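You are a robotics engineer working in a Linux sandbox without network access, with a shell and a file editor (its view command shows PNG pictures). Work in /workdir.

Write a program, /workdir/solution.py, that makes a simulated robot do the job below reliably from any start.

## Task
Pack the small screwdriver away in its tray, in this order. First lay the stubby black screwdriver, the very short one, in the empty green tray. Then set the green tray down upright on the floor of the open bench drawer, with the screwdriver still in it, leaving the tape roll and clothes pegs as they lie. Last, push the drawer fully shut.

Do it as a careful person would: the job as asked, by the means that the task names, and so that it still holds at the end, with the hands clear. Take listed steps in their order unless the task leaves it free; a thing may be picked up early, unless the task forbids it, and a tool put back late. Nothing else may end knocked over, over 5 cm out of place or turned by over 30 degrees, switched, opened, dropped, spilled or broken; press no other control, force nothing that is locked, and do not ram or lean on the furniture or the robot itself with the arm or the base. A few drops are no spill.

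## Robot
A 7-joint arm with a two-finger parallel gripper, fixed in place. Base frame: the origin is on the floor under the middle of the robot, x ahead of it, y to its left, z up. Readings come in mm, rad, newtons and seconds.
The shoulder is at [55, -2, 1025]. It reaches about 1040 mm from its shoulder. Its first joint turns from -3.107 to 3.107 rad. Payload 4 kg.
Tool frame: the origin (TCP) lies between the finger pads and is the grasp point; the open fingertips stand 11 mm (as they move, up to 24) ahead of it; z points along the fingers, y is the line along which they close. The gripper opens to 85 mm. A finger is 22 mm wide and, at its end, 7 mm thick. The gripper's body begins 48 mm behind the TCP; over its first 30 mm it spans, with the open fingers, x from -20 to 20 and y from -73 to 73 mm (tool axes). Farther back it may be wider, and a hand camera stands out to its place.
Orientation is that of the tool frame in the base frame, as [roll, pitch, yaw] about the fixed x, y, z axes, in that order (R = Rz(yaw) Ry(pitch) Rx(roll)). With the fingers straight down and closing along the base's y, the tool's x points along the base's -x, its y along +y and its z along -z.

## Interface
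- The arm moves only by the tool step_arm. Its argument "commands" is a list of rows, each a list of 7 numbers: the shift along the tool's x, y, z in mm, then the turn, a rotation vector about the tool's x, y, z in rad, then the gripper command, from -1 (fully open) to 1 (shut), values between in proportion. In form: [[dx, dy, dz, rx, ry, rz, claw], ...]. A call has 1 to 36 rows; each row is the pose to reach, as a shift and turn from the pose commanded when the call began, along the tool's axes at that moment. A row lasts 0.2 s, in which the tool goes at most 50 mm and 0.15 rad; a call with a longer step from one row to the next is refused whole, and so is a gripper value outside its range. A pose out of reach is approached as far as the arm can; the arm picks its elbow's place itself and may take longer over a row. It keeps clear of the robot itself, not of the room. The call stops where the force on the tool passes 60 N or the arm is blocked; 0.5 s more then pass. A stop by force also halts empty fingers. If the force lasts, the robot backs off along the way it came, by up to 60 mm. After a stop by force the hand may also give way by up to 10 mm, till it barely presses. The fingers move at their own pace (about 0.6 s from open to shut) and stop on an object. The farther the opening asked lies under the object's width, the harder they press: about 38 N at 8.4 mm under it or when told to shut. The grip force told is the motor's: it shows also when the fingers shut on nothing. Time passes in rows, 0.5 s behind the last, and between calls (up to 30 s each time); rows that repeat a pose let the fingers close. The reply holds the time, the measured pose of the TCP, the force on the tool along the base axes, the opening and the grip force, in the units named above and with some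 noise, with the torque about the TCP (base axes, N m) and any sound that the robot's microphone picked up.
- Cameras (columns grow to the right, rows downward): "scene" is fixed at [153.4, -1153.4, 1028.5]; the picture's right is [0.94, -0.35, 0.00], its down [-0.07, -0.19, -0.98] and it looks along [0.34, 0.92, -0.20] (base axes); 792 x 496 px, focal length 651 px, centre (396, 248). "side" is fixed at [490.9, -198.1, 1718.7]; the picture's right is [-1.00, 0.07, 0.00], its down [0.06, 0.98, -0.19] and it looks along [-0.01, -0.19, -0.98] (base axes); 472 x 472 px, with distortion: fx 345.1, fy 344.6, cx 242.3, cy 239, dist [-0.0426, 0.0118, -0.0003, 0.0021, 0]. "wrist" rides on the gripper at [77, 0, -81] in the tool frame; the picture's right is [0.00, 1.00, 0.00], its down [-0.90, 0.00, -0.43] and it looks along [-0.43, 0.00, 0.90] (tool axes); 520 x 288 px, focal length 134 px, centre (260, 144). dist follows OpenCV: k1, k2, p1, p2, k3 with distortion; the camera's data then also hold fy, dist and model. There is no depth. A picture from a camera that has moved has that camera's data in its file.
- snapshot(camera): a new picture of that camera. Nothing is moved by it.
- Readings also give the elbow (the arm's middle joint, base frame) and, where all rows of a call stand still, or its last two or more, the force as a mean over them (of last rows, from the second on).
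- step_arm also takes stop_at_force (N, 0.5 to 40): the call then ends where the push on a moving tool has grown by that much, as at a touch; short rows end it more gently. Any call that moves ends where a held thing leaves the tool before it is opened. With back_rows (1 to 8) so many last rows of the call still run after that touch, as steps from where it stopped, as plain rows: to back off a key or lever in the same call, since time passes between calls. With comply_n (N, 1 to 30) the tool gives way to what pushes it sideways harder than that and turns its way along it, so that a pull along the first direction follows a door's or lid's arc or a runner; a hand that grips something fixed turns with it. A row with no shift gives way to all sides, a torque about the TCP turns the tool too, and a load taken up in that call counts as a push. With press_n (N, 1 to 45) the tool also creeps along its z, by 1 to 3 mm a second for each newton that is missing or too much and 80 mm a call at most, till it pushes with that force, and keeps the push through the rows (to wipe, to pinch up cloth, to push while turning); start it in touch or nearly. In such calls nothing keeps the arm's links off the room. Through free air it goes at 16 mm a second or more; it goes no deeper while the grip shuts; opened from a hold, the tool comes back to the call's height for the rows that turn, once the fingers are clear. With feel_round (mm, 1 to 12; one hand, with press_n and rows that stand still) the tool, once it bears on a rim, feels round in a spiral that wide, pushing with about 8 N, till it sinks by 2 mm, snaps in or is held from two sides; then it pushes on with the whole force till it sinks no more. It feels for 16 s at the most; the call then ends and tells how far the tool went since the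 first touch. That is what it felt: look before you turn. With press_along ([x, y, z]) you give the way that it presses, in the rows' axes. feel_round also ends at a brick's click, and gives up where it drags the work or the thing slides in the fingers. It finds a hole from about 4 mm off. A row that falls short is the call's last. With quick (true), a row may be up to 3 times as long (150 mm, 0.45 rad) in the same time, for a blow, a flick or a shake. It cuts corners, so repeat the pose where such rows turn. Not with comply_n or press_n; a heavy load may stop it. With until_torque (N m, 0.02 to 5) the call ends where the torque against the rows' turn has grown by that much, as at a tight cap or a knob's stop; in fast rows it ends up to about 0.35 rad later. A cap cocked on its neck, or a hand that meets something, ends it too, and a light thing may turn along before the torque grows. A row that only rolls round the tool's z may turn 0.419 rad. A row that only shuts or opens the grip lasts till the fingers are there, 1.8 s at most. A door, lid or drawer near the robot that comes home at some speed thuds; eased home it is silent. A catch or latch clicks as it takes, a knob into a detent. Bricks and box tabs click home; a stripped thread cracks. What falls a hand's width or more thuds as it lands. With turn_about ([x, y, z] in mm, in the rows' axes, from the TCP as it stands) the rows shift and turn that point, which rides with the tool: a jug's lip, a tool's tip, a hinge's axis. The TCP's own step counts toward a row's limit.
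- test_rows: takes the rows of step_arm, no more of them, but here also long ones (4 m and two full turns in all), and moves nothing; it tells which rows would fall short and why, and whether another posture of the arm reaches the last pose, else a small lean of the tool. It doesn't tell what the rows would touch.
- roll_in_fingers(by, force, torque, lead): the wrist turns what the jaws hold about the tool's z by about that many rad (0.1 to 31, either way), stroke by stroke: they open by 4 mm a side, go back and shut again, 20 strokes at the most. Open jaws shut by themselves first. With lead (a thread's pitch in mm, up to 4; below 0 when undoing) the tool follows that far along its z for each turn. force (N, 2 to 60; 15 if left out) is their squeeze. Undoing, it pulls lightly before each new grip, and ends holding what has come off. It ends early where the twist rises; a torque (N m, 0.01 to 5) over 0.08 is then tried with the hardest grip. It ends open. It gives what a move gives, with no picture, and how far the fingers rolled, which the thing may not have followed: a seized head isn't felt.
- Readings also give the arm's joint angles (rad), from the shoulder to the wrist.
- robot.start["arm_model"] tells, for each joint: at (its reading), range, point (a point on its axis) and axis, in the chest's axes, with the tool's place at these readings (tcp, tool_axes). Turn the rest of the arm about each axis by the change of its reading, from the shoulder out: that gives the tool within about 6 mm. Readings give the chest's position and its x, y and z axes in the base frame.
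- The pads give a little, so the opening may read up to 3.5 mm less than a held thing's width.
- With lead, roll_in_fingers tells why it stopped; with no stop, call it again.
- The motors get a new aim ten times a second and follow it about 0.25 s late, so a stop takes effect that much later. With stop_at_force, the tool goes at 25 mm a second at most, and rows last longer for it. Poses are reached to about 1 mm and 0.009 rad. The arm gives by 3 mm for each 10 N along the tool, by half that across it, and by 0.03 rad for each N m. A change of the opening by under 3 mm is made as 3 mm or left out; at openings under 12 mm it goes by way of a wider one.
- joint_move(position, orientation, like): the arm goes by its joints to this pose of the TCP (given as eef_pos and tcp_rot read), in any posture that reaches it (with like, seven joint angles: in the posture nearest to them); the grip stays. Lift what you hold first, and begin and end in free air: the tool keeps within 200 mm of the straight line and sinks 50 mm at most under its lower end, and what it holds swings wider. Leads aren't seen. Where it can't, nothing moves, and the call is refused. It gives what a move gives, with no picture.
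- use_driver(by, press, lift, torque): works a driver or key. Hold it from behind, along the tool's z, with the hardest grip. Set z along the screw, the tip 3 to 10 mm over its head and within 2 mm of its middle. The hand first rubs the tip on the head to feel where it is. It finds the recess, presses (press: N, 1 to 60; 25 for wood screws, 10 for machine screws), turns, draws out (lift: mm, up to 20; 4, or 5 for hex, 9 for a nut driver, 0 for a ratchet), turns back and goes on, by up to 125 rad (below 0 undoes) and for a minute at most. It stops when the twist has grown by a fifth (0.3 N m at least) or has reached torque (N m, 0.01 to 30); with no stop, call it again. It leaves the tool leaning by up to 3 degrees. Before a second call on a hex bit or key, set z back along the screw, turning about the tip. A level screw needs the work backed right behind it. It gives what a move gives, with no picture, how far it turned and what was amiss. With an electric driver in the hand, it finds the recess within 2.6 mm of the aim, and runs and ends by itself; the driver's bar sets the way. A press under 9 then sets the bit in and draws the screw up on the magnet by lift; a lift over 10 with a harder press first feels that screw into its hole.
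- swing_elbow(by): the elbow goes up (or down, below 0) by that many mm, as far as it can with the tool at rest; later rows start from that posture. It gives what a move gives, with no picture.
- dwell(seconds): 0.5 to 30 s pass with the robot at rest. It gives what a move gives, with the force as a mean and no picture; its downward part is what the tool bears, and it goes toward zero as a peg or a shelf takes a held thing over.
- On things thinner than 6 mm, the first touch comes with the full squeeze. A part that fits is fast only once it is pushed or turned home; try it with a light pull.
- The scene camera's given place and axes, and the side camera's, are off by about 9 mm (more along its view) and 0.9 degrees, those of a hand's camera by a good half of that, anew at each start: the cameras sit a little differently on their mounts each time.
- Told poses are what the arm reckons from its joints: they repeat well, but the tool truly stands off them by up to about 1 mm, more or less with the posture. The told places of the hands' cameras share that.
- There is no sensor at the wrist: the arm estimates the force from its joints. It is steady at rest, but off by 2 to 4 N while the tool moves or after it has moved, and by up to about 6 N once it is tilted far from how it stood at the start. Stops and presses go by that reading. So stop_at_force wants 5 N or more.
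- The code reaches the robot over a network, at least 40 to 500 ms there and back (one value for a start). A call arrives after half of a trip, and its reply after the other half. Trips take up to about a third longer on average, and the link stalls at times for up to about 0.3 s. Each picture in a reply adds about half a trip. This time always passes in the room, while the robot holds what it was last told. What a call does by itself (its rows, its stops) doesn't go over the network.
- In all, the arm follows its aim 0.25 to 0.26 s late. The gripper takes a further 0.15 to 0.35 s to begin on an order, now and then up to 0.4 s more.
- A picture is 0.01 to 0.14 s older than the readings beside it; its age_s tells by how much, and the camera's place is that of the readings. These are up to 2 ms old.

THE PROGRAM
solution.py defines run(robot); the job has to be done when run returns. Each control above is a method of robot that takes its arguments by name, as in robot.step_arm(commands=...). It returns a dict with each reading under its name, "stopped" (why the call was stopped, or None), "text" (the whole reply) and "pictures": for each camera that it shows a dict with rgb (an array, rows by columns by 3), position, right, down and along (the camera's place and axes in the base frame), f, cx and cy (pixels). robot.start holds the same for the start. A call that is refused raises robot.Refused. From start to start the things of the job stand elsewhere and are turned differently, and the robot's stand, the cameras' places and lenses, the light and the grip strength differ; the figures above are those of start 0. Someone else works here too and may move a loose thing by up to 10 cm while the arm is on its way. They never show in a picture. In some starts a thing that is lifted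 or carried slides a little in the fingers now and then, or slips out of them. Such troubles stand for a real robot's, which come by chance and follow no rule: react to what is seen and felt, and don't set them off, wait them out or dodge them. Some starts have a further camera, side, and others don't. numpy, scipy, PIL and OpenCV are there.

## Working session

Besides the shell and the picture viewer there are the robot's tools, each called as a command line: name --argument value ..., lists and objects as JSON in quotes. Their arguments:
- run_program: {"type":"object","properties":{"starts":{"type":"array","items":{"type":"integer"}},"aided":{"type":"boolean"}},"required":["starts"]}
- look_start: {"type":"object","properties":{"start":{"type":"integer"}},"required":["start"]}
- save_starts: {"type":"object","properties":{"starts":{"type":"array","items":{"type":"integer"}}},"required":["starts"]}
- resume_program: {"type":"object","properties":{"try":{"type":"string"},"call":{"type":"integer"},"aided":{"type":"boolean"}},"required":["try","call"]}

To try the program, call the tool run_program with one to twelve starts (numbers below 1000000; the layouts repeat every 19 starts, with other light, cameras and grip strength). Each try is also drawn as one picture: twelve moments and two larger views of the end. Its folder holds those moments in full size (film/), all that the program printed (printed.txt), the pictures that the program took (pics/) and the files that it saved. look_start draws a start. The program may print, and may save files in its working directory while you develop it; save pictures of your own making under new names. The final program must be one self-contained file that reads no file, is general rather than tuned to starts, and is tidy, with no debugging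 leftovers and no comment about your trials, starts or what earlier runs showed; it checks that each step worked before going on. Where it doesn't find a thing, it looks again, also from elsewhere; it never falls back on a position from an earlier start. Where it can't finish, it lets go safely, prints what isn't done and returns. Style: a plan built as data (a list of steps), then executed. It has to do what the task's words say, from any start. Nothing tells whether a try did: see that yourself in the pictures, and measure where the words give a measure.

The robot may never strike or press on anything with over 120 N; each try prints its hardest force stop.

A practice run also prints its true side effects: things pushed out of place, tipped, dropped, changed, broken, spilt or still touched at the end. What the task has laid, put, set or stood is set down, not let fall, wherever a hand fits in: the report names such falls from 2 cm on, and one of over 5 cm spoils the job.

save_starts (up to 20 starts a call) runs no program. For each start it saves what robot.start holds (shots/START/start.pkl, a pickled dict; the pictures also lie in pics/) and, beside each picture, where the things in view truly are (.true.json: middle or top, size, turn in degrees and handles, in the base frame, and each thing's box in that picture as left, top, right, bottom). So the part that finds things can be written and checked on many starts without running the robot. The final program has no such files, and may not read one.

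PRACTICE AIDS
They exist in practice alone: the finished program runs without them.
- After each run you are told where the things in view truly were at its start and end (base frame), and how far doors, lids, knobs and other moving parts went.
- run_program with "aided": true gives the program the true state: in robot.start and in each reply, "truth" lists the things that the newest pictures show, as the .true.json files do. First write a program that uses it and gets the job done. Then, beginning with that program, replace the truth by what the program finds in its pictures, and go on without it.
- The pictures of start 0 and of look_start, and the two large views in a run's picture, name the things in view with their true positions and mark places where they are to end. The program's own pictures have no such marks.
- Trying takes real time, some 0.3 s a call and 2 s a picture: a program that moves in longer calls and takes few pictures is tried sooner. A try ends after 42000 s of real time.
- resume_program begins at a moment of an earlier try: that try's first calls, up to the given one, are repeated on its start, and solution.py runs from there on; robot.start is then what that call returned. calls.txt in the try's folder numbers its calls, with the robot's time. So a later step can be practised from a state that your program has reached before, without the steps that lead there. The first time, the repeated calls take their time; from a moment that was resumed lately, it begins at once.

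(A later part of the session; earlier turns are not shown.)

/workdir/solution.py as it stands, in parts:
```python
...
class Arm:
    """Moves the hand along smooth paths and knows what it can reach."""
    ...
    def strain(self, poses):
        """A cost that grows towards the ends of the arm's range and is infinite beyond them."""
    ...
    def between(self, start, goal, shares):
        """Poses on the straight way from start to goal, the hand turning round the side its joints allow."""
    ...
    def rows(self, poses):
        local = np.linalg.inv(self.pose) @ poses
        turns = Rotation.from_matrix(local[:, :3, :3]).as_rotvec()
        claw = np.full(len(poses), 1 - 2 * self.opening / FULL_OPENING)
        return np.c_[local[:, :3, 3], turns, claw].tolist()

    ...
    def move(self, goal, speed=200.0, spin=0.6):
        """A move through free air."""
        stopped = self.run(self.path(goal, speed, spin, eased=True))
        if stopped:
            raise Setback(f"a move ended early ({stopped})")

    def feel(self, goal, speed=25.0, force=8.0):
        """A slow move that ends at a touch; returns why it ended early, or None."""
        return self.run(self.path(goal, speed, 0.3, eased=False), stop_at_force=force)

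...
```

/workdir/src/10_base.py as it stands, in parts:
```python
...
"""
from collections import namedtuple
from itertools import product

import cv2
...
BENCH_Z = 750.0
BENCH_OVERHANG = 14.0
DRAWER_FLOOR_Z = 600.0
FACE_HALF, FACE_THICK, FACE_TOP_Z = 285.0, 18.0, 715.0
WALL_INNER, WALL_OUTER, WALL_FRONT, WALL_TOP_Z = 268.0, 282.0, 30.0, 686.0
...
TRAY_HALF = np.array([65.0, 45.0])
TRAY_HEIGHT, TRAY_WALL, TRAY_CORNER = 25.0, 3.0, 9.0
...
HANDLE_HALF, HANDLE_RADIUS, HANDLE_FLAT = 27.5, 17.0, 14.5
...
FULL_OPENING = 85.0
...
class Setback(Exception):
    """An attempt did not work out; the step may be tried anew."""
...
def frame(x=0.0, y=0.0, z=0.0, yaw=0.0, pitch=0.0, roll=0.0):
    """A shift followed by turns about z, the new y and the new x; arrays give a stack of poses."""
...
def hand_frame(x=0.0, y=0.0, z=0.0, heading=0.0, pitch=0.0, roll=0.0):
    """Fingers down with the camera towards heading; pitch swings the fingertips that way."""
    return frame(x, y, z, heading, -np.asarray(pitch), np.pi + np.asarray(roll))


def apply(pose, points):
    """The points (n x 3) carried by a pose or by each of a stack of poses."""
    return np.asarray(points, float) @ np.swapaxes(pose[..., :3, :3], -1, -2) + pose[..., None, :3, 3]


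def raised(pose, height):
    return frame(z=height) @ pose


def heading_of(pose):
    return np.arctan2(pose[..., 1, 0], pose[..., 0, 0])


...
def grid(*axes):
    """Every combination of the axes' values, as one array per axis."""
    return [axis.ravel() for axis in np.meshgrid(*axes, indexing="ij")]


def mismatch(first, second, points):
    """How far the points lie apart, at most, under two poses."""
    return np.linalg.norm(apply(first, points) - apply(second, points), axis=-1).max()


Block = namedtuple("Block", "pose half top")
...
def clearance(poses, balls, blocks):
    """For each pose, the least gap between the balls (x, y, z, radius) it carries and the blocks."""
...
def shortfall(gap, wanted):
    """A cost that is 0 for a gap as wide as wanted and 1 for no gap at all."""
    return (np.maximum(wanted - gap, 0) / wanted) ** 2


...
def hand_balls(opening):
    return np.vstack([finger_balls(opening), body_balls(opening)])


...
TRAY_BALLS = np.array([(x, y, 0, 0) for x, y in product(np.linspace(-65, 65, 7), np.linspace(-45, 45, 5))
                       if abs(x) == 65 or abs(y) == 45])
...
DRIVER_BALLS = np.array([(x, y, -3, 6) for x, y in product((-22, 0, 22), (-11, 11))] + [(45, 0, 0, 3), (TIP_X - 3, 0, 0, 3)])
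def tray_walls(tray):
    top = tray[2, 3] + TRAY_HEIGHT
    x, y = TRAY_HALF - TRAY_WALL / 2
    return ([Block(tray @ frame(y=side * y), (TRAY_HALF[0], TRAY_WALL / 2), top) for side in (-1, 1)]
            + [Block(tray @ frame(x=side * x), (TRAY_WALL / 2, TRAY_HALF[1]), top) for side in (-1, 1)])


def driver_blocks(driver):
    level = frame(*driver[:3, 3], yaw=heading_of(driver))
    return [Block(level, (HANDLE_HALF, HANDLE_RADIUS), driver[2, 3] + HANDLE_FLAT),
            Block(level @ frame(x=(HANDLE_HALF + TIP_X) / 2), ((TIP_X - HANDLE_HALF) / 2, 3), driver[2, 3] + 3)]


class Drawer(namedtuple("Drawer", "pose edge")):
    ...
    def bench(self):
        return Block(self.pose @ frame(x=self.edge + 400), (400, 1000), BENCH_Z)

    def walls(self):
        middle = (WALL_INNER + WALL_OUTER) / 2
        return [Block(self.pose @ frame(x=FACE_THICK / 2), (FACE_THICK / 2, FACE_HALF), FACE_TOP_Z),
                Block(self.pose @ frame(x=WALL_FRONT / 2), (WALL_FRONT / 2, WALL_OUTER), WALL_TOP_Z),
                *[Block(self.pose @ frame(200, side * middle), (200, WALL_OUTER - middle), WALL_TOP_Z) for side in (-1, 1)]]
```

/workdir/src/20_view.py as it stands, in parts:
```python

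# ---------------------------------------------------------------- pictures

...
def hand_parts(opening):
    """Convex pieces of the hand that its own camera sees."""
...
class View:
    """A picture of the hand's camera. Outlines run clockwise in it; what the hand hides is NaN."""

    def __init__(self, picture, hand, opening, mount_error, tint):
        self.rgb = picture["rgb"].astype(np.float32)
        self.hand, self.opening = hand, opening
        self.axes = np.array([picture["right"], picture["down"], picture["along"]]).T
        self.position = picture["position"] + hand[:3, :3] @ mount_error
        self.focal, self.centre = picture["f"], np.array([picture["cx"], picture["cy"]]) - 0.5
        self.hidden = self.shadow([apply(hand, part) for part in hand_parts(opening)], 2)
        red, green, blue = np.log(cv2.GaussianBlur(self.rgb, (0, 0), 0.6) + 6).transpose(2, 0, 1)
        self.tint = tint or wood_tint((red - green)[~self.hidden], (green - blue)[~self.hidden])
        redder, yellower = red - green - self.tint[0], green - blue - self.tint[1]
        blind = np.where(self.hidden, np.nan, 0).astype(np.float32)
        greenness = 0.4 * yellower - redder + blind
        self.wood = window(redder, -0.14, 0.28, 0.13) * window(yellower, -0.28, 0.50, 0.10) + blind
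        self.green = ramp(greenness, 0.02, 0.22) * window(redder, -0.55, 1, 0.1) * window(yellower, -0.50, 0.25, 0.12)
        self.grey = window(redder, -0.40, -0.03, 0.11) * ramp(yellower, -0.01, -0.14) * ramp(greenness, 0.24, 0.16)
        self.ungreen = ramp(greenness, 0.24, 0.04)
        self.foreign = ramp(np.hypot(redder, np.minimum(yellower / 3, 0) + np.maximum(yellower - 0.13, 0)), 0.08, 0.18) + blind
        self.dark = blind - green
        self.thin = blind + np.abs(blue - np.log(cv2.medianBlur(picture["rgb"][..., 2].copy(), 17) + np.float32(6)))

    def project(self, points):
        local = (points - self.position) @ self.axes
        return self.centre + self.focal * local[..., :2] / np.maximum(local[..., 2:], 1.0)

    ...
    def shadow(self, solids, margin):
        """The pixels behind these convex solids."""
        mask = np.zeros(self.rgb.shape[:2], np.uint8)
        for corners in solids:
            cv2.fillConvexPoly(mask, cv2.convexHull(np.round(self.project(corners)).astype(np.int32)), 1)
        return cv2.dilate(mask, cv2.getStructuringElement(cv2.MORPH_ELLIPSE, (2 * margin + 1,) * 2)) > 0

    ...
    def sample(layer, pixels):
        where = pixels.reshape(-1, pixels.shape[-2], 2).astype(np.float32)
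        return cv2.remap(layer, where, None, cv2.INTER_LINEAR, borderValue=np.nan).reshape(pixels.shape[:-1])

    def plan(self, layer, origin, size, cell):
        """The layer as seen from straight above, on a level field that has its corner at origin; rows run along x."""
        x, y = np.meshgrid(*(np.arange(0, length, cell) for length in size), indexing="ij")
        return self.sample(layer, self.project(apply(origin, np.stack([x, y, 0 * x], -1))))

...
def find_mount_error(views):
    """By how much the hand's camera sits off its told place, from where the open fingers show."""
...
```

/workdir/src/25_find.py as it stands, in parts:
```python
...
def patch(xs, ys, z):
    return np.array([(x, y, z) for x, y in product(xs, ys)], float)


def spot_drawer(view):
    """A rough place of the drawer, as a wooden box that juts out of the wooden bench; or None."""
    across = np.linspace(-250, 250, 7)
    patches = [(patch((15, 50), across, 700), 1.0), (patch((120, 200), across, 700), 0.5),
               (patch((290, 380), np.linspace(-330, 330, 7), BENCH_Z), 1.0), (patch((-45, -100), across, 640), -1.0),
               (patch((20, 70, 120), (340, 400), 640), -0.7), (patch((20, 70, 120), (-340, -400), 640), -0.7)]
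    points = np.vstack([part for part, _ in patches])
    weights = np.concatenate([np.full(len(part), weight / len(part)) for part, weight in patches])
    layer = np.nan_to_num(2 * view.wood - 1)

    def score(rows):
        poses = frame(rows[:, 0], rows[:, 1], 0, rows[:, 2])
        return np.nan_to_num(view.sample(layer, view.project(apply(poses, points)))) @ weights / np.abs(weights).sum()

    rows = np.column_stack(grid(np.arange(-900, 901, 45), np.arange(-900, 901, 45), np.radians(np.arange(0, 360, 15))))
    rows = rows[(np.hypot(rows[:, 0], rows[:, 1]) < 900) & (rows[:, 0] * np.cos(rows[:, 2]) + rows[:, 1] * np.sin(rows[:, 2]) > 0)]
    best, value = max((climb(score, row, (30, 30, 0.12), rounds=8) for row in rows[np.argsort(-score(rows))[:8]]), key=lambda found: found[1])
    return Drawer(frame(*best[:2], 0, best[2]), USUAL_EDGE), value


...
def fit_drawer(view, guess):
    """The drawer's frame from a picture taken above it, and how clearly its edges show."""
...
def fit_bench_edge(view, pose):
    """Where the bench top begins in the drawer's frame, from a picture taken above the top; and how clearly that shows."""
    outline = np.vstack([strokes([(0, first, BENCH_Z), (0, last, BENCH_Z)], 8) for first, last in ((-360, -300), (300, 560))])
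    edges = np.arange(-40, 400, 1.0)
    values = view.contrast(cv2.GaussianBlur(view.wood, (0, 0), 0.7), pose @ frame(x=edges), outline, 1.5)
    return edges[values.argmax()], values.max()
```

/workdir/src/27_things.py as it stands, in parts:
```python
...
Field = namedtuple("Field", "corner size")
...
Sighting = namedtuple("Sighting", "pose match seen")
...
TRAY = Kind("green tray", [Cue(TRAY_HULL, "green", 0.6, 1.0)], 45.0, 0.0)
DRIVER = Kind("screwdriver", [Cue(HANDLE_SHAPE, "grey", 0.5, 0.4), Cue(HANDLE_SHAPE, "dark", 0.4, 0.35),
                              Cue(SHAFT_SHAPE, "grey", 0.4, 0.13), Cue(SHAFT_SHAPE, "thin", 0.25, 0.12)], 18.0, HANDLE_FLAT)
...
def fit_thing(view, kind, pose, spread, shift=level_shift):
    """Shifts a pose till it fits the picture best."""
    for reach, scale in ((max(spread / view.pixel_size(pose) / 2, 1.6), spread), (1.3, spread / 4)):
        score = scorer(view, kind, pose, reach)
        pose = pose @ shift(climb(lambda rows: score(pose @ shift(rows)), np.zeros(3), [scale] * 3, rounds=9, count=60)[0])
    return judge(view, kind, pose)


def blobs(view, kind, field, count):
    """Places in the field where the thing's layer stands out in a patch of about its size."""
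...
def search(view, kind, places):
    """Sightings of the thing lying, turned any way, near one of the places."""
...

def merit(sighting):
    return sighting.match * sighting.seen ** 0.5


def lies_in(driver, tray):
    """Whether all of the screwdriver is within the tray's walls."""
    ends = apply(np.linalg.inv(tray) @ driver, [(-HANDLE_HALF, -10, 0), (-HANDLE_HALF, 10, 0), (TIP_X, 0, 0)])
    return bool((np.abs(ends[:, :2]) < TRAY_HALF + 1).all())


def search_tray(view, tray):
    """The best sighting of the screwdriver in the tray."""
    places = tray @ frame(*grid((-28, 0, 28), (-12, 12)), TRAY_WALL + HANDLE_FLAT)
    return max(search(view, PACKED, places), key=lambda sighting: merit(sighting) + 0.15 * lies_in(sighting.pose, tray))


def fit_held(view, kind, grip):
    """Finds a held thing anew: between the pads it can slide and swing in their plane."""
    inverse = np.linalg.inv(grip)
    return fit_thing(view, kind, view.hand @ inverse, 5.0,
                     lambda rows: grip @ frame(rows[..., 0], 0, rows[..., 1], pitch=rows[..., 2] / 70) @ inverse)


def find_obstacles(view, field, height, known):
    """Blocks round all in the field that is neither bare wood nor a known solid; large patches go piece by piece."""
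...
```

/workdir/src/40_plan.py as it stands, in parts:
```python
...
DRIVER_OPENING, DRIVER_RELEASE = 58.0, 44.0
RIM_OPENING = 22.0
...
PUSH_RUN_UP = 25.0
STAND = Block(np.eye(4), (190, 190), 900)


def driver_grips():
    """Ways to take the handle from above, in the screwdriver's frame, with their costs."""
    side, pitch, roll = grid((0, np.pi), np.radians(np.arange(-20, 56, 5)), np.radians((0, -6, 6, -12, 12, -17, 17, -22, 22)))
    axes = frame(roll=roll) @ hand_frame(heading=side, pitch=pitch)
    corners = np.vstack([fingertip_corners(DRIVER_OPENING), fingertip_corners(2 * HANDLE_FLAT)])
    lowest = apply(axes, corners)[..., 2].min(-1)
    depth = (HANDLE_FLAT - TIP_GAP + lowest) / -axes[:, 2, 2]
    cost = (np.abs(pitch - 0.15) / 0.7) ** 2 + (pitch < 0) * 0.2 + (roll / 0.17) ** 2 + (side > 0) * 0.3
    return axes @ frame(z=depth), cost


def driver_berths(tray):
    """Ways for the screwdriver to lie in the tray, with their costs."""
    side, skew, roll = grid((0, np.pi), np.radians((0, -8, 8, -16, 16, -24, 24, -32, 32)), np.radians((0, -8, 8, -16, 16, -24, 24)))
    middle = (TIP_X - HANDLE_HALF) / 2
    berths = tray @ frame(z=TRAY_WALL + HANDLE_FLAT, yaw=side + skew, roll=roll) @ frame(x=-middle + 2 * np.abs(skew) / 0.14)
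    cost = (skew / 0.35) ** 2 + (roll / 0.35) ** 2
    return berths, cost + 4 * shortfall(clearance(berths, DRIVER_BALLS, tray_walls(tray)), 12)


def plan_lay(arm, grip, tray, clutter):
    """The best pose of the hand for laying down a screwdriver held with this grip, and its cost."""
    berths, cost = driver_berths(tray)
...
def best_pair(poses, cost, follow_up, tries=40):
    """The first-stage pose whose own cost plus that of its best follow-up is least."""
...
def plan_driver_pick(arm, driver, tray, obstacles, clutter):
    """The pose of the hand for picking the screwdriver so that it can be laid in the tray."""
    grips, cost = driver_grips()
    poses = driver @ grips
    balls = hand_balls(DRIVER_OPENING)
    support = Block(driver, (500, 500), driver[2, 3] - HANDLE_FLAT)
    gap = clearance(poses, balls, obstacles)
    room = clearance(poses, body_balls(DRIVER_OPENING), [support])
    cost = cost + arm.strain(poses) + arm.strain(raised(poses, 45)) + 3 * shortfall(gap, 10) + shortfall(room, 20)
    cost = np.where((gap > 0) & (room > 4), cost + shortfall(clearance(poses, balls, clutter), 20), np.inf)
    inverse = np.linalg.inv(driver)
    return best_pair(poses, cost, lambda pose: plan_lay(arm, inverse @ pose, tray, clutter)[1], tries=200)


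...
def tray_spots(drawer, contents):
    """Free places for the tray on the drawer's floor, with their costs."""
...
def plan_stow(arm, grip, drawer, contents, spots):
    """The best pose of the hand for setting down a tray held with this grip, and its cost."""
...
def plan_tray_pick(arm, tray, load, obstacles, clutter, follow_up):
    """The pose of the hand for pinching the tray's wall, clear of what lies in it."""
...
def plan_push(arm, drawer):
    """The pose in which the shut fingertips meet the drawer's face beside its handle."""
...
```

View /workdir/dev/a.png

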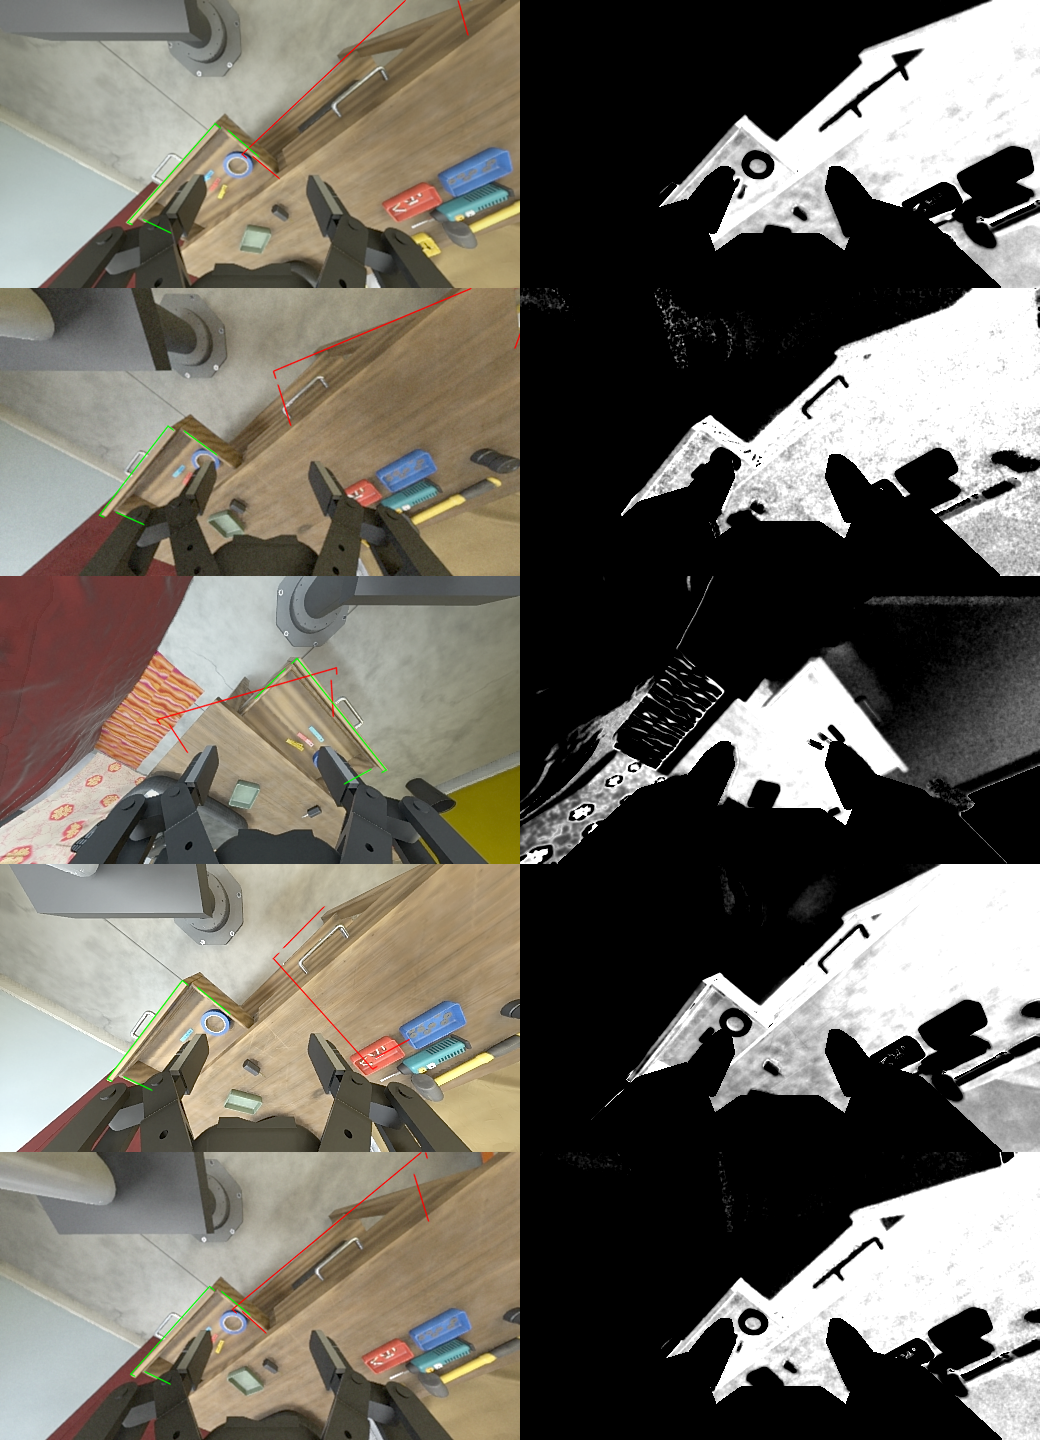

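```bash
cd /workdir && python3 - <<'E'
import re
def sub(path, old, new):
    s=open(path).read(); assert s.count(old)==1,(path,old,s.count(old)); open(path,'w').write(s.replace(old,new))

sub('src/10_base.py','from collections import namedtuple\nfrom itertools import product\n','from collections import Counter, namedtuple\nfrom contextlib import suppress\nfrom itertools import product\n')

sub('src/20_view.py','''    def __init__(self, picture, hand, opening, mount_error, tint):
        self.rgb = picture["rgb"].astype(np.float32)
''','''    def __init__(self, picture, hand, opening, mount_error, tint, load=()):
        self.picture, self.rgb = picture, picture["rgb"].astype(np.float32)
''')
sub('src/20_view.py','self.hidden = self.shadow([apply(hand, part) for part in hand_parts(opening)], 2)','self.hidden = self.shadow([apply(hand, part) for part in (*hand_parts(opening), *load)], 2)')
open('src/20_view.py','a').write('''

class Eye:
    """The hand's camera, with what has been learnt about its mount and the light."""

    def __init__(self, robot, arm):
        self.robot, self.arm = robot, arm
        self.mount_error, self.tint = np.zeros(3), None
        self.mount = np.linalg.inv(self.told_pose(robot.start["pictures"]["wrist"])) @ arm.pose

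    @staticmethod
    def told_pose(picture):
        return np.vstack([np.column_stack([picture[key] for key in ("right", "down", "along", "position")]), (0, 0, 0, 1)])

    def view(self, picture, load=()):
        return View(picture, self.told_pose(picture) @ self.mount, self.arm.width, self.mount_error, self.tint, load)

    def look(self, load=()):
        return self.view(self.robot.snapshot(camera="wrist")["pictures"]["wrist"], load)
''')

sub('src/25_find.py','''def spot_drawer(view):
    """A rough place of the drawer, as a wooden box that juts out of the wooden bench; or None."""''','''def spot_drawer(views):
    """A rough place of the drawer, as a wooden box that juts out of the wooden bench; and how well that fits."""''')
sub('src/25_find.py','''    layer = np.nan_to_num(2 * view.wood - 1)

    def score(rows):
        poses = frame(rows[:, 0], rows[:, 1], 0, rows[:, 2])
        return np.nan_to_num(view.sample(layer, view.project(apply(poses, points)))) @ weights / np.abs(weights).sum()
''','''
    def score(rows):
        places = apply(frame(rows[:, 0], rows[:, 1], 0, rows[:, 2]), points)
        votes = np.array([2 * view.sample(view.wood, view.project(places)) - 1 for view in views])
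        return (np.nansum(votes, 0) / np.maximum((~np.isnan(votes)).sum(0), 1)) @ weights / np.abs(weights).sum()
''')
open('src/25_find.py','a').write('''

def juts_out(view, drawer):
    """Whether any of the drawer shows in front of the bench top, in a picture taken above the top's edge."""
    strip = patch(drawer.edge - np.array([20, 35, 50]), (-240, -190, -140, 140, 190, 240), FACE_TOP_Z)
    return np.nanmean(view.sample(view.wood, view.project(apply(drawer.pose, strip)))) > 0.5
''')

sub('src/27_things.py','''    return bool((np.abs(ends[:, :2]) < TRAY_HALF + 1).all())''','''    return bool((np.abs(ends[:, :2]) < TRAY_HALF + 1).all() and (np.abs(ends[:, 2] - HANDLE_FLAT) < TRAY_HEIGHT).all())''')
sub('src/27_things.py','''def merit(sighting):''','''def lies_on(pose, field):
    place = (np.linalg.inv(field.corner) @ pose)[:2, 3]
    return bool((place > 0).all() and (place < field.size).all())


def merit(sighting):''')

sub('src/40_plan.py','''STAND = Block(np.eye(4), (190, 190), 900)

''','''STAND = Block(np.eye(4), (190, 190), 900)
LOOKING_DOWN = hand_frame(-35, 0, -106, pitch=np.radians(25.4))


def plan_look(arm, station, obstacles):
    """The pose of the hand in which its camera looks down from the station, or from as near it as is easy."""
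    back, turn = grid(np.arange(-100, 501, 20), np.radians((0, -20, 20, -40, 40, -60, 60)))
    bearing = arm.bearing(station[:3, 3])
    poses = frame(-back * np.cos(bearing), -back * np.sin(bearing)) @ station @ frame(yaw=turn) @ LOOKING_DOWN
    gap = clearance(poses, hand_balls(FULL_OPENING), obstacles)
    return poses[np.argmin(arm.strain(poses) + np.abs(back) / 60 + (turn / 0.5) ** 2 + 5 * shortfall(gap, 25))]


def plan_route(arm, goal, balls, obstacles):
    """The stops of the most direct way to the goal that keeps the balls off the obstacles."""
    start = arm.pose
    routes = [[goal], [frame(*0.4 * (goal[:3, 3] - start[:3, 3])) @ start, goal]]
    routes += [[*(raised(pose, max(BENCH_Z + height - pose[2, 3], 0)) for pose in (start, goal)), goal] for height in (50, 110, 170)]
    costs = []
    for rank, stops in enumerate(routes):
        poses = np.concatenate([arm.between(first, last, np.linspace(0, 1, 30)) for first, last in zip([start, *stops], stops)])
        costs.append(0.05 * rank + shortfall(clearance(poses, balls, obstacles).min(), 15) + 0.3 * np.isinf(arm.strain(poses)).any())
    return routes[np.argmin(costs)]

''')
sub('src/40_plan.py','''    side, pitch, roll = grid((0, np.pi), np.radians(np.arange(-20, 56, 5)), np.radians((0, -6, 6, -12, 12, -17, 17, -22, 22)))
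    axes = frame(roll=roll) @ hand_frame(heading=side, pitch=pitch)
''','''    side, skew, pitch, roll = grid((0, np.pi), np.radians((0, -10, 10, -20, 20)), np.radians(np.arange(-20, 56, 5)),
                                   np.radians((0, -6, 6, -12, 12, -17, 17, -22, 22)))
    axes = frame(yaw=skew, roll=roll) @ hand_frame(heading=side, pitch=pitch)
''')
sub('src/40_plan.py','''(roll / 0.17) ** 2 + (side > 0) * 0.3
    return axes @ frame(z=depth), cost

''','''(roll / 0.17) ** 2 + (skew / 0.12) ** 2 + (side > 0) * 0.3
    return axes @ frame(z=depth), cost


def seated_grip(thing, hand):
    """The hand's pose in the frame of a screwdriver that the closing jaws have turned parallel to themselves."""
    grip = np.linalg.inv(thing) @ hand
    return frame(yaw=np.arctan(grip[0, 1] / grip[1, 1])) @ grip

''')
sub('src/40_plan.py','''    inverse = np.linalg.inv(driver)
    return best_pair(poses, cost, lambda pose: plan_lay(arm, inverse @ pose, tray, clutter)[1], tries=200)''','''    return best_pair(poses, cost, lambda pose: plan_lay(arm, seated_grip(driver, pose), tray, clutter)[1], tries=200)''')
E
cat > src/45_scene.py <<'E'


# ---------------------------------------------------------------- what the robot knows

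class Thing:
    """One of the two things to be moved: how it is handled, and where it was last seen."""

    def __init__(self, kind, balls, opening, release, widths, lift):
        self.kind, self.name, self.balls = kind, kind.name, balls
        self.opening, self.release, self.widths, self.lift = opening, release, widths, lift
        self.pose = None

    def solids(self, pose):
        return [apply(pose, cue.hull) for cue in self.kind.cues]

    def shift_from(self, pose):
        return mismatch(pose, self.pose, self.balls[:, :3])


class Scene:
    """The drawer, the two things and what else lies about, as far as they have been seen."""

    def __init__(self):
        self.drawer = None
        self.contents = self.clutter = None
        self.tray = Thing(TRAY, TRAY_BALLS, RIM_OPENING, RIM_OPENING, widths=(1, 6), lift=20)
        self.driver = Thing(DRIVER, DRIVER_BALLS, DRIVER_OPENING, DRIVER_RELEASE, widths=(24, 38), lift=42)

    def top(self):
        return Field(self.drawer.pose @ frame(self.drawer.edge, -450, BENCH_Z), (650, 1350))

    def floor(self):
        return Field(self.drawer.pose @ frame(WALL_FRONT + 6, 6 - WALL_INNER, DRAWER_FLOOR_Z), (self.drawer.edge - 6, 2 * WALL_INNER - 12))

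    def fixtures(self, thing):
        """What the hand must not touch, besides the support, while it works at a thing."""
        return [self.drawer.bench(), *self.drawer.walls(), *self.contents] if self.in_drawer(thing) else []

    def obstacles(self, held):
        """What the hand must keep off on its ways."""
        blocks = [STAND, *(self.contents or ()), *(self.clutter or ())]
        if self.drawer:
            blocks += [self.drawer.bench(), *self.drawer.walls()]
        if self.tray.pose is not None and held is not self.tray:
            blocks += tray_walls(self.tray.pose)
        if self.driver.pose is not None and held is None:
            blocks += driver_blocks(self.driver.pose)
        return blocks

    def located(self):
        return self.tray.pose is not None and self.driver.pose is not None

    def packed(self):
        return self.located() and lies_in(self.driver.pose, self.tray.pose)

    @staticmethod
    def in_drawer(thing):
        return thing.pose is not None and thing.pose[2, 3] < WALL_TOP_Z

    def put(self, thing, pose):
        """Notes a thing's new place; a screwdriver in the tray goes along with it."""
        if thing is self.tray and self.packed():
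            self.driver.pose = pose @ np.linalg.inv(thing.pose) @ self.driver.pose
        thing.pose = pose

    def sight(self, thing, view):
        """The best sighting of a thing near its last place, on the bench top or on the drawer's floor."""
        sightings = [] if thing.pose is None else [fit_thing(view, thing.kind, thing.pose, 8.0)]
        for field in (self.top(), self.floor()):
            sightings += [found for found in search(view, thing.kind, blobs(view, thing.kind, field, 3)) if lies_on(found.pose, field)]
        return max(sightings, key=merit, default=Sighting(None, 0.0, 0.0))

    def see(self, thing, view):
        """Updates a thing's place if the picture shows it clearly; returns whether it does."""
        pose = self.see_tray(view) if thing is self.tray else self.see_driver(view)
        if pose is not None:
            self.put(thing, pose)
        return pose is not None

    def see_tray(self, view):
        pose, match, seen = self.sight(self.tray, view)
        if match < 0.75 or seen < 0.35:
            return None
        reversed_ends = self.tray.pose is not None and pose[:3, 0] @ self.tray.pose[:3, 0] < 0
        return pose @ frame(yaw=np.pi * reversed_ends)

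    def see_driver(self, view):
        if self.tray.pose is not None:
            pose, match, seen = search_tray(view, self.tray.pose)
            if match > 0.5 and seen > 0.6 and lies_in(pose, self.tray.pose):
                return pose
        pose, match, seen = self.sight(self.driver, view)
        return pose if match > 0.57 and seen > 0.6 else None

    def scan(self, view, field, height):
        """Blocks round all that lies in a field, apart from the two things."""
        known = [solid for thing in (self.tray, self.driver) if thing.pose is not None for solid in thing.solids(thing.pose)]
        return find_obstacles(view, field, height, known)
E
cat > src/50_job.py <<'E'


# ---------------------------------------------------------------- the job

Hold = namedtuple("Hold", "thing grip origin")
Hold.__doc__ = "What the hand holds, the hand's pose in that thing's frame, and the hand's pose when it took it."


class Job:
    """The steps of the job and the moves that they share."""

    HOVER = 42.0

    def __init__(self, robot):
        self.arm = Arm(robot)
        self.eye = Eye(robot, self.arm)
        self.scene = Scene()
        self.first_view = self.eye.view(robot.start["pictures"]["wrist"])
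        self.drawer_picture = None
        self.hold = None
        self.pushed = self.shut = False

    # ---- moving

    def holds(self, thing):
        return self.hold is not None and self.hold.thing is thing

    def check_hold(self):
        """Follows the held thing, and notices when it has left the fingers."""
        if self.hold:
            thing = self.hold.thing
            if not thing.widths[0] < self.arm.width < thing.widths[1]:
                self.hold = None
                raise Setback(f"the {thing.name} is not in the fingers")

    def travel(self, goal):
        """Goes to the goal round the furniture; more gently with something in the hand."""
        balls, pace = hand_balls(self.arm.opening), (200.0, 0.6)
        if self.hold:
            load = self.hold.thing.balls
            balls, pace = np.vstack([balls, np.c_[apply(np.linalg.inv(self.hold.grip), load[:, :3]), load[:, 3]]]), (120.0, 0.45)
        for stop in plan_route(self.arm, goal, balls, self.scene.obstacles(self.hold and self.hold.thing)):
            if mismatch(stop, self.arm.pose, balls[:, :3]) > 1.5:
                self.arm.move(stop, *pace)
                self.check_hold()

    def rise(self):
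        """Goes straight up till the hand is clear of the bench and the drawer."""
        self.arm.move(raised(self.arm.pose, max(BENCH_Z + 65 - self.arm.pose[2, 3], 10)), 100)

    def descend(self, goal, slack):
        """Goes down to the goal by feel; a touch farther from it than the slack is a setback."""
        for _ in range(2):
            self.arm.feel(goal)
            self.check_hold()
            if np.linalg.norm(self.arm.pose[:3, 3] - goal[:3, 3]) < slack:
                return
        raise Setback("the hand met something on its way down")

    def set_down(self, goal):
        """Lowers the held thing till its support takes it over, lets go and rises."""
        self.descend(raised(goal, 8), 5)
        self.arm.feel(raised(goal, -8), speed=6, force=6)
        self.check_hold()
        thing, self.hold = self.hold.thing, self.hold
        self.scene.put(thing, goal @ np.linalg.inv(self.hold.grip))
        self.release()

    def release(self):
        opening, self.hold = self.hold.thing.release, None
        self.arm.grip(opening)
        self.rise()

    # ---- looking

    def look(self):
        """A view from where the hand is, with what it holds blanked out."""
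        return self.eye.look(self.hold.thing.solids(np.linalg.inv(self.hold.grip)) if self.hold else ())

    def look_from(self, station):
        self.travel(plan_look(self.arm, station, self.scene.obstacles(self.hold and self.hold.thing)))
        return self.look()

    def stations(self, things):
        """Places for the camera: close above where the things were last, then round the bench and the drawer."""
        drawer = self.scene.drawer
        for thing in things:
            if thing.pose is not None:
                yield frame(*thing.pose[:2, 3], BENCH_Z + 210, self.arm.bearing(thing.pose[:3, 3])) @ frame(-50)
        for x, y, z in ((45, 60, 340), (45, -150, 240), (45, 300, 240), (-170, 120, 230), (-170, -120, 230)):
            yield drawer.pose @ frame(drawer.edge + x, y, BENCH_Z + z)

    def find(self, *things):
        """Looks for things from one place after another till each has been seen."""
        missing = list(things)
        for station in self.stations(missing):
            view = self.look_from(station)
            missing[:] = [thing for thing in missing if not self.scene.see(thing, view)]
            if not missing:
                return
        for thing in missing:
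            thing.pose = None
        raise Setback(f"the {missing[0].name} is nowhere to be seen")

    def follow_slide(self):
        """Corrects the grip if the picture shows that the held thing has slid in the fingers."""
        thing, grip, _ = self.hold
        view = self.eye.look()
        pose, match, seen = fit_held(view, thing.kind, grip)
        if match > 0.7 and seen > 0.3 and mismatch(pose, view.hand @ np.linalg.inv(grip), thing.balls[:, :3]) > 7:
            self.hold = self.hold._replace(grip=np.linalg.inv(pose) @ view.hand)

    # ---- picking

    def hover(self, thing, plan):
        """Brings the hand over the pose planned at a thing, planning anew while the thing is not where it was."""
        for _ in range(5):
            expected, goal = thing.pose, plan()
            if goal is None:
                raise Setback(f"the hand finds no room at the {thing.name}")
            self.travel(raised(goal, self.HOVER))
            if not self.scene.see(thing, self.look()):
                self.find(thing)
            elif thing.shift_from(expected) < 10:
                goal = thing.pose @ np.linalg.inv(expected) @ goal
                self.travel(raised(goal, self.HOVER))
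                return goal
        raise Setback(f"the {thing.name} is never where it was seen")

    def pick(self, thing, plan, grip_at):
        self.arm.opening = thing.opening
        goal = self.hover(thing, plan)
        expected = thing.pose
        self.descend(goal, 4)
        if self.scene.see(thing, self.look()) and thing.shift_from(expected) > 8:
            raise Setback(f"the {thing.name} has moved")
        self.arm.grip(0)
        self.hold = Hold(thing, grip_at(expected, goal), goal)
        self.check_hold()
        self.arm.move(raised(goal, thing.lift), 60)
        self.check_hold()

    # ---- the steps

    def find_drawer(self):
        """Looks round, then from above the likeliest place, till a look from there bears it out."""
        views = [self.first_view]
        start = self.first_view.hand[:3, 3]
        for turn in (0.0, 0.7, -0.7):
            views.append(self.look_from(frame(yaw=turn) @ frame(*start, self.arm.bearing(start)) @ frame(35, 0, 106)))
            for _ in range(3):
                guess, score = spot_drawer(views[-2:])
                if score < 0.55:
                    break
                views.append(self.look_from(guess.pose @ frame(60, 0, BENCH_Z + 330)))
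                guess, score = spot_drawer(views[-1:])
                camera = apply(np.linalg.inv(guess.pose), [views[-1].position])[0]
                if score > 0.7 and 15 < camera[0] < 130 and abs(camera[1]) < 120:
                    self.eye.mount_error = self.eye.mount_error + find_mount_error(views)
                    pose, contrast = fit_drawer(self.eye.view(views[-1].picture), guess)
                    if contrast > 0.3:
                        self.scene.drawer, self.drawer_picture = guess._replace(pose=pose), views[-1].picture
                        return
        raise Setback("no open drawer is to be seen")

    def survey_bench(self):
        scene = self.scene
        view = self.look_from(next(self.stations(())))
        edge, contrast = fit_bench_edge(view, scene.drawer.pose)
        if contrast < 0.25:
            scene.drawer = None
            raise Setback("the edge of the bench does not show")
        self.eye.tint, scene.drawer = view.tint, scene.drawer._replace(edge=edge)
        missing = [thing for thing in (scene.tray, scene.driver) if not scene.see(thing, view)]
        if missing:
            self.find(*missing)
        top = scene.top()
        scene.clutter = scene.scan(view, top._replace(corner=top.corner @ frame(14)), 85)
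        scene.contents = scene.scan(self.eye.view(self.drawer_picture), scene.floor(), 26)

    def locate(self):
        self.find(self.scene.tray, self.scene.driver)

    def pick_driver(self):
        scene = self.scene
        self.pick(scene.driver, lambda: plan_driver_pick(
            self.arm, scene.driver.pose, scene.tray.pose, tray_walls(scene.tray.pose) + scene.fixtures(scene.driver), scene.clutter)[0], seated_grip)

    def lay_driver(self):
        scene = self.scene
        self.set_down(self.hover(scene.tray, lambda: plan_lay(
            self.arm, self.hold.grip, scene.tray.pose, scene.clutter + scene.fixtures(scene.tray))[0]))
        self.locate()

    def pick_tray(self):
        scene = self.scene
        spots = tray_spots(scene.drawer, scene.contents)
        self.pick(scene.tray, lambda: plan_tray_pick(
            self.arm, scene.tray.pose, driver_blocks(scene.driver.pose), scene.fixtures(scene.tray), scene.clutter,
            lambda grip: plan_stow(self.arm, grip, scene.drawer, scene.contents, spots)[1])[0],
            lambda tray, hand: np.linalg.inv(tray) @ hand)

    def stow_tray(self):
        scene = self.scene
        spots = tray_spots(scene.drawer, scene.contents)
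        self.follow_slide()
        goal, _ = plan_stow(self.arm, self.hold.grip, scene.drawer, scene.contents, spots)
        if goal is None:
            raise Setback("there is no room for the tray in the drawer")
        spot = goal @ np.linalg.inv(self.hold.grip)
        self.travel(raised(goal, scene.tray.pose[2, 3] - DRAWER_FLOOR_Z + scene.tray.lift))
        self.descend(raised(goal, 30), 5)
        self.follow_slide()
        self.set_down(spot @ self.hold.grip)
        self.locate()

    def shut_drawer(self):
        """Pushes the face with the shut fingertips, creeps the last of the way and presses it home."""
        arm, drawer = self.arm, self.scene.drawer
        touch, cost = plan_push(arm, drawer)
        if not np.isfinite(cost):
            raise Setback("the drawer's face is out of reach")
        inward, home = drawer.pose[:3, 0], drawer.edge + BENCH_OVERHANG

        def pushed_by(depth):
            return frame(*depth * inward) @ touch

        def depth():
            return (arm.pose[:3, 3] - touch[:3, 3]) @ inward

        arm.opening = 0.0
        self.travel(raised(pushed_by(-PUSH_RUN_UP), 150))
        self.descend(pushed_by(-PUSH_RUN_UP), 5)
        self.pushed = True
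        arm.feel(pushed_by(home - 15), force=40)
        for force in (15, 30, 40):
            before = depth()
            resisted = arm.feel(pushed_by(home + 25), speed=5, force=force)
            if resisted and depth() > home - 8 and depth() - before < 1.5:
                break
        felt_shut = resisted and depth() > home - 8
        arm.move(pushed_by(max(depth() - 100, -PUSH_RUN_UP)), 100)
        self.rise()
        self.shut = bool(felt_shut) and not juts_out(self.look_from(drawer.pose @ frame(drawer.edge + 20, 0, BENCH_Z + 280)), drawer)

    # ---- setbacks

    def let_go(self):
        """Empties the hand, setting what it holds back where it came from, and lifts it clear."""
        with suppress(Setback):
            self.check_hold()
            if self.hold:
                self.travel(raised(self.hold.origin, self.hold.thing.lift))
        if self.hold:
            self.arm.feel(raised(self.arm.pose, -200), speed=15, force=6)
            self.release()
        else:
            if self.arm.opening < self.arm.width - 1:
                self.arm.grip(min(self.arm.width + 10, FULL_OPENING))
            self.rise()

    def regroup(self):
        """After a setback: empties the hand and looks at everything anew."""
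        self.let_go()
        scene = self.scene
        if scene.contents is not None and not self.pushed:
            self.locate()
            scene.contents = scene.scan(self.look_from(scene.drawer.pose @ frame(60, 0, BENCH_Z + 330)), scene.floor(), 26)


# ---------------------------------------------------------------- the plan

Step = namedtuple("Step", "aim act done")

PLAN = [
    Step("find the open drawer", Job.find_drawer, lambda job: job.scene.drawer is not None),
    Step("survey the bench", Job.survey_bench, lambda job: job.scene.contents is not None),
    Step("locate the tray and the screwdriver", Job.locate, lambda job: job.scene.located()),
    Step("pick up the screwdriver", Job.pick_driver, lambda job: job.holds(job.scene.driver) or job.scene.packed()),
    Step("lay the screwdriver in the tray", Job.lay_driver, lambda job: job.scene.packed()),
    Step("pick up the tray", Job.pick_tray, lambda job: job.holds(job.scene.tray) or job.scene.in_drawer(job.scene.tray)),
    Step("set the tray down in the drawer", Job.stow_tray, lambda job: job.scene.in_drawer(job.scene.tray)),
    Step("push the drawer shut", Job.shut_drawer, lambda job: job.shut),
]
ATTEMPTS = 5


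def run(robot):
    """Always does the first step whose aim is not met, so that a setback leads back as far as it must."""
    job, attempts = Job(robot), Counter()
    setbacks = (Setback, robot.Refused)
    while True:
        open_steps = [step for step in PLAN if not step.done(job)]
        if not open_steps:
            print("Done: the screwdriver is in the tray, the tray is in the drawer and the drawer is shut.")
            return
        step = open_steps[0]
        attempts[step.aim] += 1
        if attempts[step.aim] > ATTEMPTS:
            with suppress(*setbacks):
                job.let_go()
            print("Not done: " + "; ".join(step.aim for step in open_steps) + ".")
            return
        try:
            step.act(job)
        except setbacks as setback:
            print(f"Could not {step.aim}: {setback}.")
            with suppress(*setbacks):
                job.regroup()
E
cat > dev/hook.py <<'E'


# ======== dev hook (test builds only)
import pickle as _pickle, time as _time, traceback as _tb
np.set_printoptions(precision=1, suppress=True, linewidth=190)
_LOG, _TXT, _run = [], [], run
def _say(*a): _TXT.append(' '.join(str(x) for x in a))
def _p(pose):
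    return None if pose is None else np.array([*pose[:3, 3], np.degrees(heading_of(pose))])
def _wrap(owner, name, after=None, before=None):
    f = getattr(owner, name) if not isinstance(owner, dict) else owner[name]
    def g(*a, **k):
        if before: before(*a, **k)
        r = f(*a, **k)
        if after: after(r, *a, **k)
        return r
    if isinstance(owner, dict): owner[name] = g
    else: setattr(owner, name, g)
def _sent(r, arm, poses, **o):
    s = arm.state
    extra = [k + ': ' + str(v) for k, v in s.items() if k.startswith('heard')]
    _say(f"     t{s['clock']} n{len(poses)} at", arm.pose[:3, 3], 'err', arm.pose[:3, 3] - poses[-1][:3, 3], 'F', s['wrist_force'], 'w', s['width'], 'q', np.array(s['joint angles']), o or '', (r or '')[:75], extra or '')
_wrap(Arm, 'send', _sent)
def _look(self, load=()):
    r = self.robot.snapshot(camera='wrist'); v = self.view(r['pictures']['wrist'], load)
    tr = r.get('truth') or []
    _LOG.append(dict(pic=v.picture, truth=tr, pose=v.hand, width=v.opening, err=self.mount_error, tint=self.tint, load=load))
    _say(f'   LOOK {len(_LOG) - 1}', [(t['name'][:7], t['handles'][0] if t['name'][0] == 's' else t['centre'], t.get('yaw'), t.get('tilt')) for t in tr if t['name'] in ('stubby screwdriver', 'green parts tray')])
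    return v
Eye.look = _look
_wrap(Scene, 'sight', lambda r, s, t, v: _say('   sight', t.name, _p(r.pose), f'{r.match:.2f} {r.seen:.2f}'))
G = globals()
_wrap(G, 'search_tray', lambda r, v, t: _say('   in tray', _p(r.pose), f'{r.match:.2f} {r.seen:.2f}', lies_in(r.pose, t)))
_wrap(G, 'fit_held', lambda r, v, k, g: _say('   held', _p(r.pose), f'{r.match:.2f} {r.seen:.2f} off {mismatch(r.pose, v.hand @ np.linalg.inv(g), TRAY_BALLS[:, :3]):.1f}'))
_wrap(G, 'spot_drawer', lambda r, v: _say('   spot', len(v), _p(r[0].pose), f'{r[1]:.2f}'))
_wrap(G, 'fit_drawer', lambda r, v, g: _say('   drawer', _p(r[0]), f'{r[1]:.2f}'))
_wrap(G, 'fit_bench_edge', lambda r, v, g: _say('   edge', r[0], f'{r[1]:.2f}', 'cam', apply(np.linalg.inv(g), [v.position])[0]))
_wrap(G, 'find_mount_error', lambda r, v: _say('   mount', r))
_wrap(G, 'juts_out', lambda r, v, d: _say('   juts', r))
_wrap(G, 'find_obstacles', lambda r, v, f, h, k: _say('   obstacles', h, len(r), [((np.linalg.inv(f.corner) @ b.pose)[:2, 3].round().tolist(), np.round(b.half).tolist()) for b in r] if h < 50 else ''))
_wrap(G, 'plan_route', lambda r, *a: len(r) > 1 and _say('   route', len(r)))
for _n in ('plan_driver_pick', 'plan_tray_pick', 'plan_push'):
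    _wrap(G, _n, lambda r, *a, _n=_n: _say('  ', _n, _p(r[0]), f'{r[1]:.2f}'))
for _n in ('regroup', 'let_go', 'find'):
    _wrap(Job, _n, before=lambda *a, _n=_n: _say('  >', _n))
def _step(s):
    def act(job):
        _say('STEP', s.aim, f'cpu {_time.process_time():.1f}')
        try: s.act(job)
        except Exception as e:
            _say('SETBACK', repr(e)); raise
    return s._replace(act=act)
PLAN[:] = [_step(s) for s in PLAN]
def run(robot):
    try: _run(robot)
    except Exception:
        _say(_tb.format_exc()); print('CRASH', _tb.format_exc()[-400:])
    finally:
        _say(f'END cpu {_time.process_time():.1f}')
        _pickle.dump(_LOG, open('log.pkl', 'wb')); open('log.txt', 'w').write('\n'.join(_TXT) + '\n')
E
cat > build.sh <<'E'
#!/bin/sh
cd /workdir
cat src/[1-5]*.py > solution.py
[ "$1" = dev ] && cat dev/hook.py >> solution.py
python3 -c "import solution" && wc -l solution.py
E
chmod +x build.sh; ./build.sh dev
```

```text
1265 solution.py
```

run_program --starts '[2,11,0]' --aided true

```text
start 2: the program ran to its end; ended at 125 s after 50 calls; force stops 0; side effects: none; picture: runs/006_start2/film.png
truly, at the start (base frame, mm): stubby screwdriver middle [638.0, 426.0, 765.0], turned -45.0 degrees; the green parts tray top [771.0, 329.0, 753.0], turned 165.0 degrees; green parts tray middle [771.0, 329.0, 762.0], turned 165.0 degrees; the right bench drawer top [680.0, 155.0, 600.0], turned -45.0 degrees; right bench drawer middle [676.0, 151.0, 623.0], slid to 250.0 (shut 0.0, open 330.0); masking tape middle [544.0, 262.0, 612.0], turned -45.0 degrees
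truly, at the end (base frame, mm): stubby screwdriver middle [910.0, 206.0, 619.0], turned -44.0 degrees; green parts tray middle [910.0, 206.0, 612.0], turned -135.0 degrees; right bench drawer middle [852.0, 328.0, 623.0], slid to -0.0 (shut 0.0, open 330.0); jaw of the blue spare peg middle [793.0, 296.0, 615.0], turned to -0.0 degrees (shut 0.0, open 22.0); clothes peg middle [790.0, 299.0, 601.0], turned -45.0 degrees; jaw of the red spare peg middle [836.0, 324.0, 615.0], turned to -0.0 degrees (shut 0.0, open 22.0); clothes peg middle [832.0, 327.0, 601.0], turned -35.0 degrees; jaw of the yellow spare peg middle [878.0, 353.0, 615.0], turned to -0.0 degrees (shut 0.0, open 22.0); clothes peg middle [874.0, 355.0, 601.0], turned -25.0 degrees; masking tape middle [721.0, 439.0, 612.0], turned -45.0 degrees
truly, parts that move: right bench drawer slides from 0 (shut) to 330 (open) mm: 250 at the start, -0 to 250 on the way, -0 at the end; jaw of the blue spare peg turns from 0 (shut) to 22 (open) degrees: -0 at the start, -0 to -0 on the way, -0 at the end; jaw of the red spare peg turns from 0 (shut) to 22 (open) degrees: -0 at the start, -0 to -0 on the way, -0 at the end; jaw of the yellow spare peg turns from 0 (shut) to 22 (open) degrees: -0 at the start, -0 to -0 on the way, -0 at the end
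Done: the screwdriver is in the tray, the tray is in the drawer and the drawer is shut.

start 11: the program ran to its end; ended at 132 s after 52 calls; force stops 0; side effects: none; picture: runs/006_start11/film.png
truly, at the start (base frame, mm): stubby screwdriver middle [886.0, -108.0, 765.0], turned -135.0 degrees; the green parts tray top [771.0, -386.0, 753.0], turned -19.0 degrees; green parts tray middle [771.0, -386.0, 762.0], turned -19.0 degrees; the right bench drawer top [614.0, -149.0, 600.0], turned -135.0 degrees; right bench drawer middle [610.0, -145.0, 623.0], slid to 250.0 (shut 0.0, open 330.0)
truly, at the end (base frame, mm): stubby screwdriver middle [688.0, -404.0, 619.0], turned -46.0 degrees; green parts tray middle [687.0, -405.0, 612.0], turned 45.0 degrees; right bench drawer middle [787.0, -322.0, 623.0], slid to -0.0 (shut 0.0, open 330.0); jaw of the blue spare peg middle [755.0, -263.0, 615.0], turned to -0.0 degrees (shut 0.0, open 22.0); jaw of the red spare peg middle [784.0, -306.0, 615.0], turned to -0.0 degrees (shut 0.0, open 22.0); jaw of the yellow spare peg middle [812.0, -348.0, 615.0], turned to -0.0 degrees (shut 0.0, open 22.0); clothes peg middle [814.0, -344.0, 601.0], turned -115.0 degrees; masking tape middle [898.0, -191.0, 612.0], turned -135.0 degrees
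truly, parts that move: right bench drawer slides from 0 (shut) to 330 (open) mm: 250 at the start, -0 to 250 on the way, -0 at the end; jaw of the blue spare peg turns from 0 (shut) to 22 (open) degrees: -0 at the start, -0 to -0 on the way, -0 at the end; jaw of the red spare peg turns from 0 (shut) to 22 (open) degrees: -0 at the start, -0 to -0 on the way, -0 at the end; jaw of the yellow spare peg turns from 0 (shut) to 22 (open) degrees: -0 at the start, -0 to -0 on the way, -0 at the end; tilt tension knob turns from 0 (shut) to 1080 (open) degrees: 360 at the start, 360 to 360 on the way, 360 at the end
Done: the screwdriver is in the tray, the tray is in the drawer and the drawer is shut.

start 0: the program ran to its end; ended at 134 s after 49 calls; force stops 0; side effects: none; picture: runs/006_start0/film.png
truly, at the start (base frame, mm): stubby screwdriver middle [652.0, -150.0, 765.0], turned -90.0 degrees; the green parts tray top [694.0, -521.0, 753.0], turned 117.0 degrees; green parts tray middle [694.0, -521.0, 762.0], turned 117.0 degrees; the right bench drawer top [490.0, -371.0, 600.0], turned -90.0 degrees; right bench drawer middle [484.0, -371.0, 623.0], slid to 250.0 (shut 0.0, open 330.0)
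truly, at the end (base frame, mm): stubby screwdriver middle [693.0, -510.0, 619.0], turned 152.0 degrees; green parts tray middle [691.0, -510.0, 612.0], turned 61.0 degrees; right bench drawer middle [734.0, -371.0, 623.0], slid to -0.0 (shut 0.0, open 330.0); jaw of the blue spare peg middle [670.0, -352.0, 615.0], turned to -0.0 degrees (shut 0.0, open 22.0); jaw of the red spare peg middle [720.0, -362.0, 615.0], turned to -0.0 degrees (shut 0.0, open 22.0); jaw of the yellow spare peg middle [771.0, -372.0, 615.0], turned to -0.0 degrees (shut 0.0, open 22.0); masking tape middle [720.0, -200.0, 612.0], turned -90.0 degrees
truly, parts that move: right bench drawer slides from 0 (shut) to 330 (open) mm: 250 at the start, -0 to 250 on the way, -0 at the end; jaw of the blue spare peg turns from 0 (shut) to 22 (open) degrees: -0 at the start, -0 to -0 on the way, -0 at the end; jaw of the red spare peg turns from 0 (shut) to 22 (open) degrees: -0 at the start, -0 to -0 on the way, -0 at the end; jaw of the yellow spare peg turns from 0 (shut) to 22 (open) degrees: -0 at the start, -0 to -0 on the way, -0 at the end
Done: the screwdriver is in the tray, the tray is in the drawer and the drawer is shut.
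```

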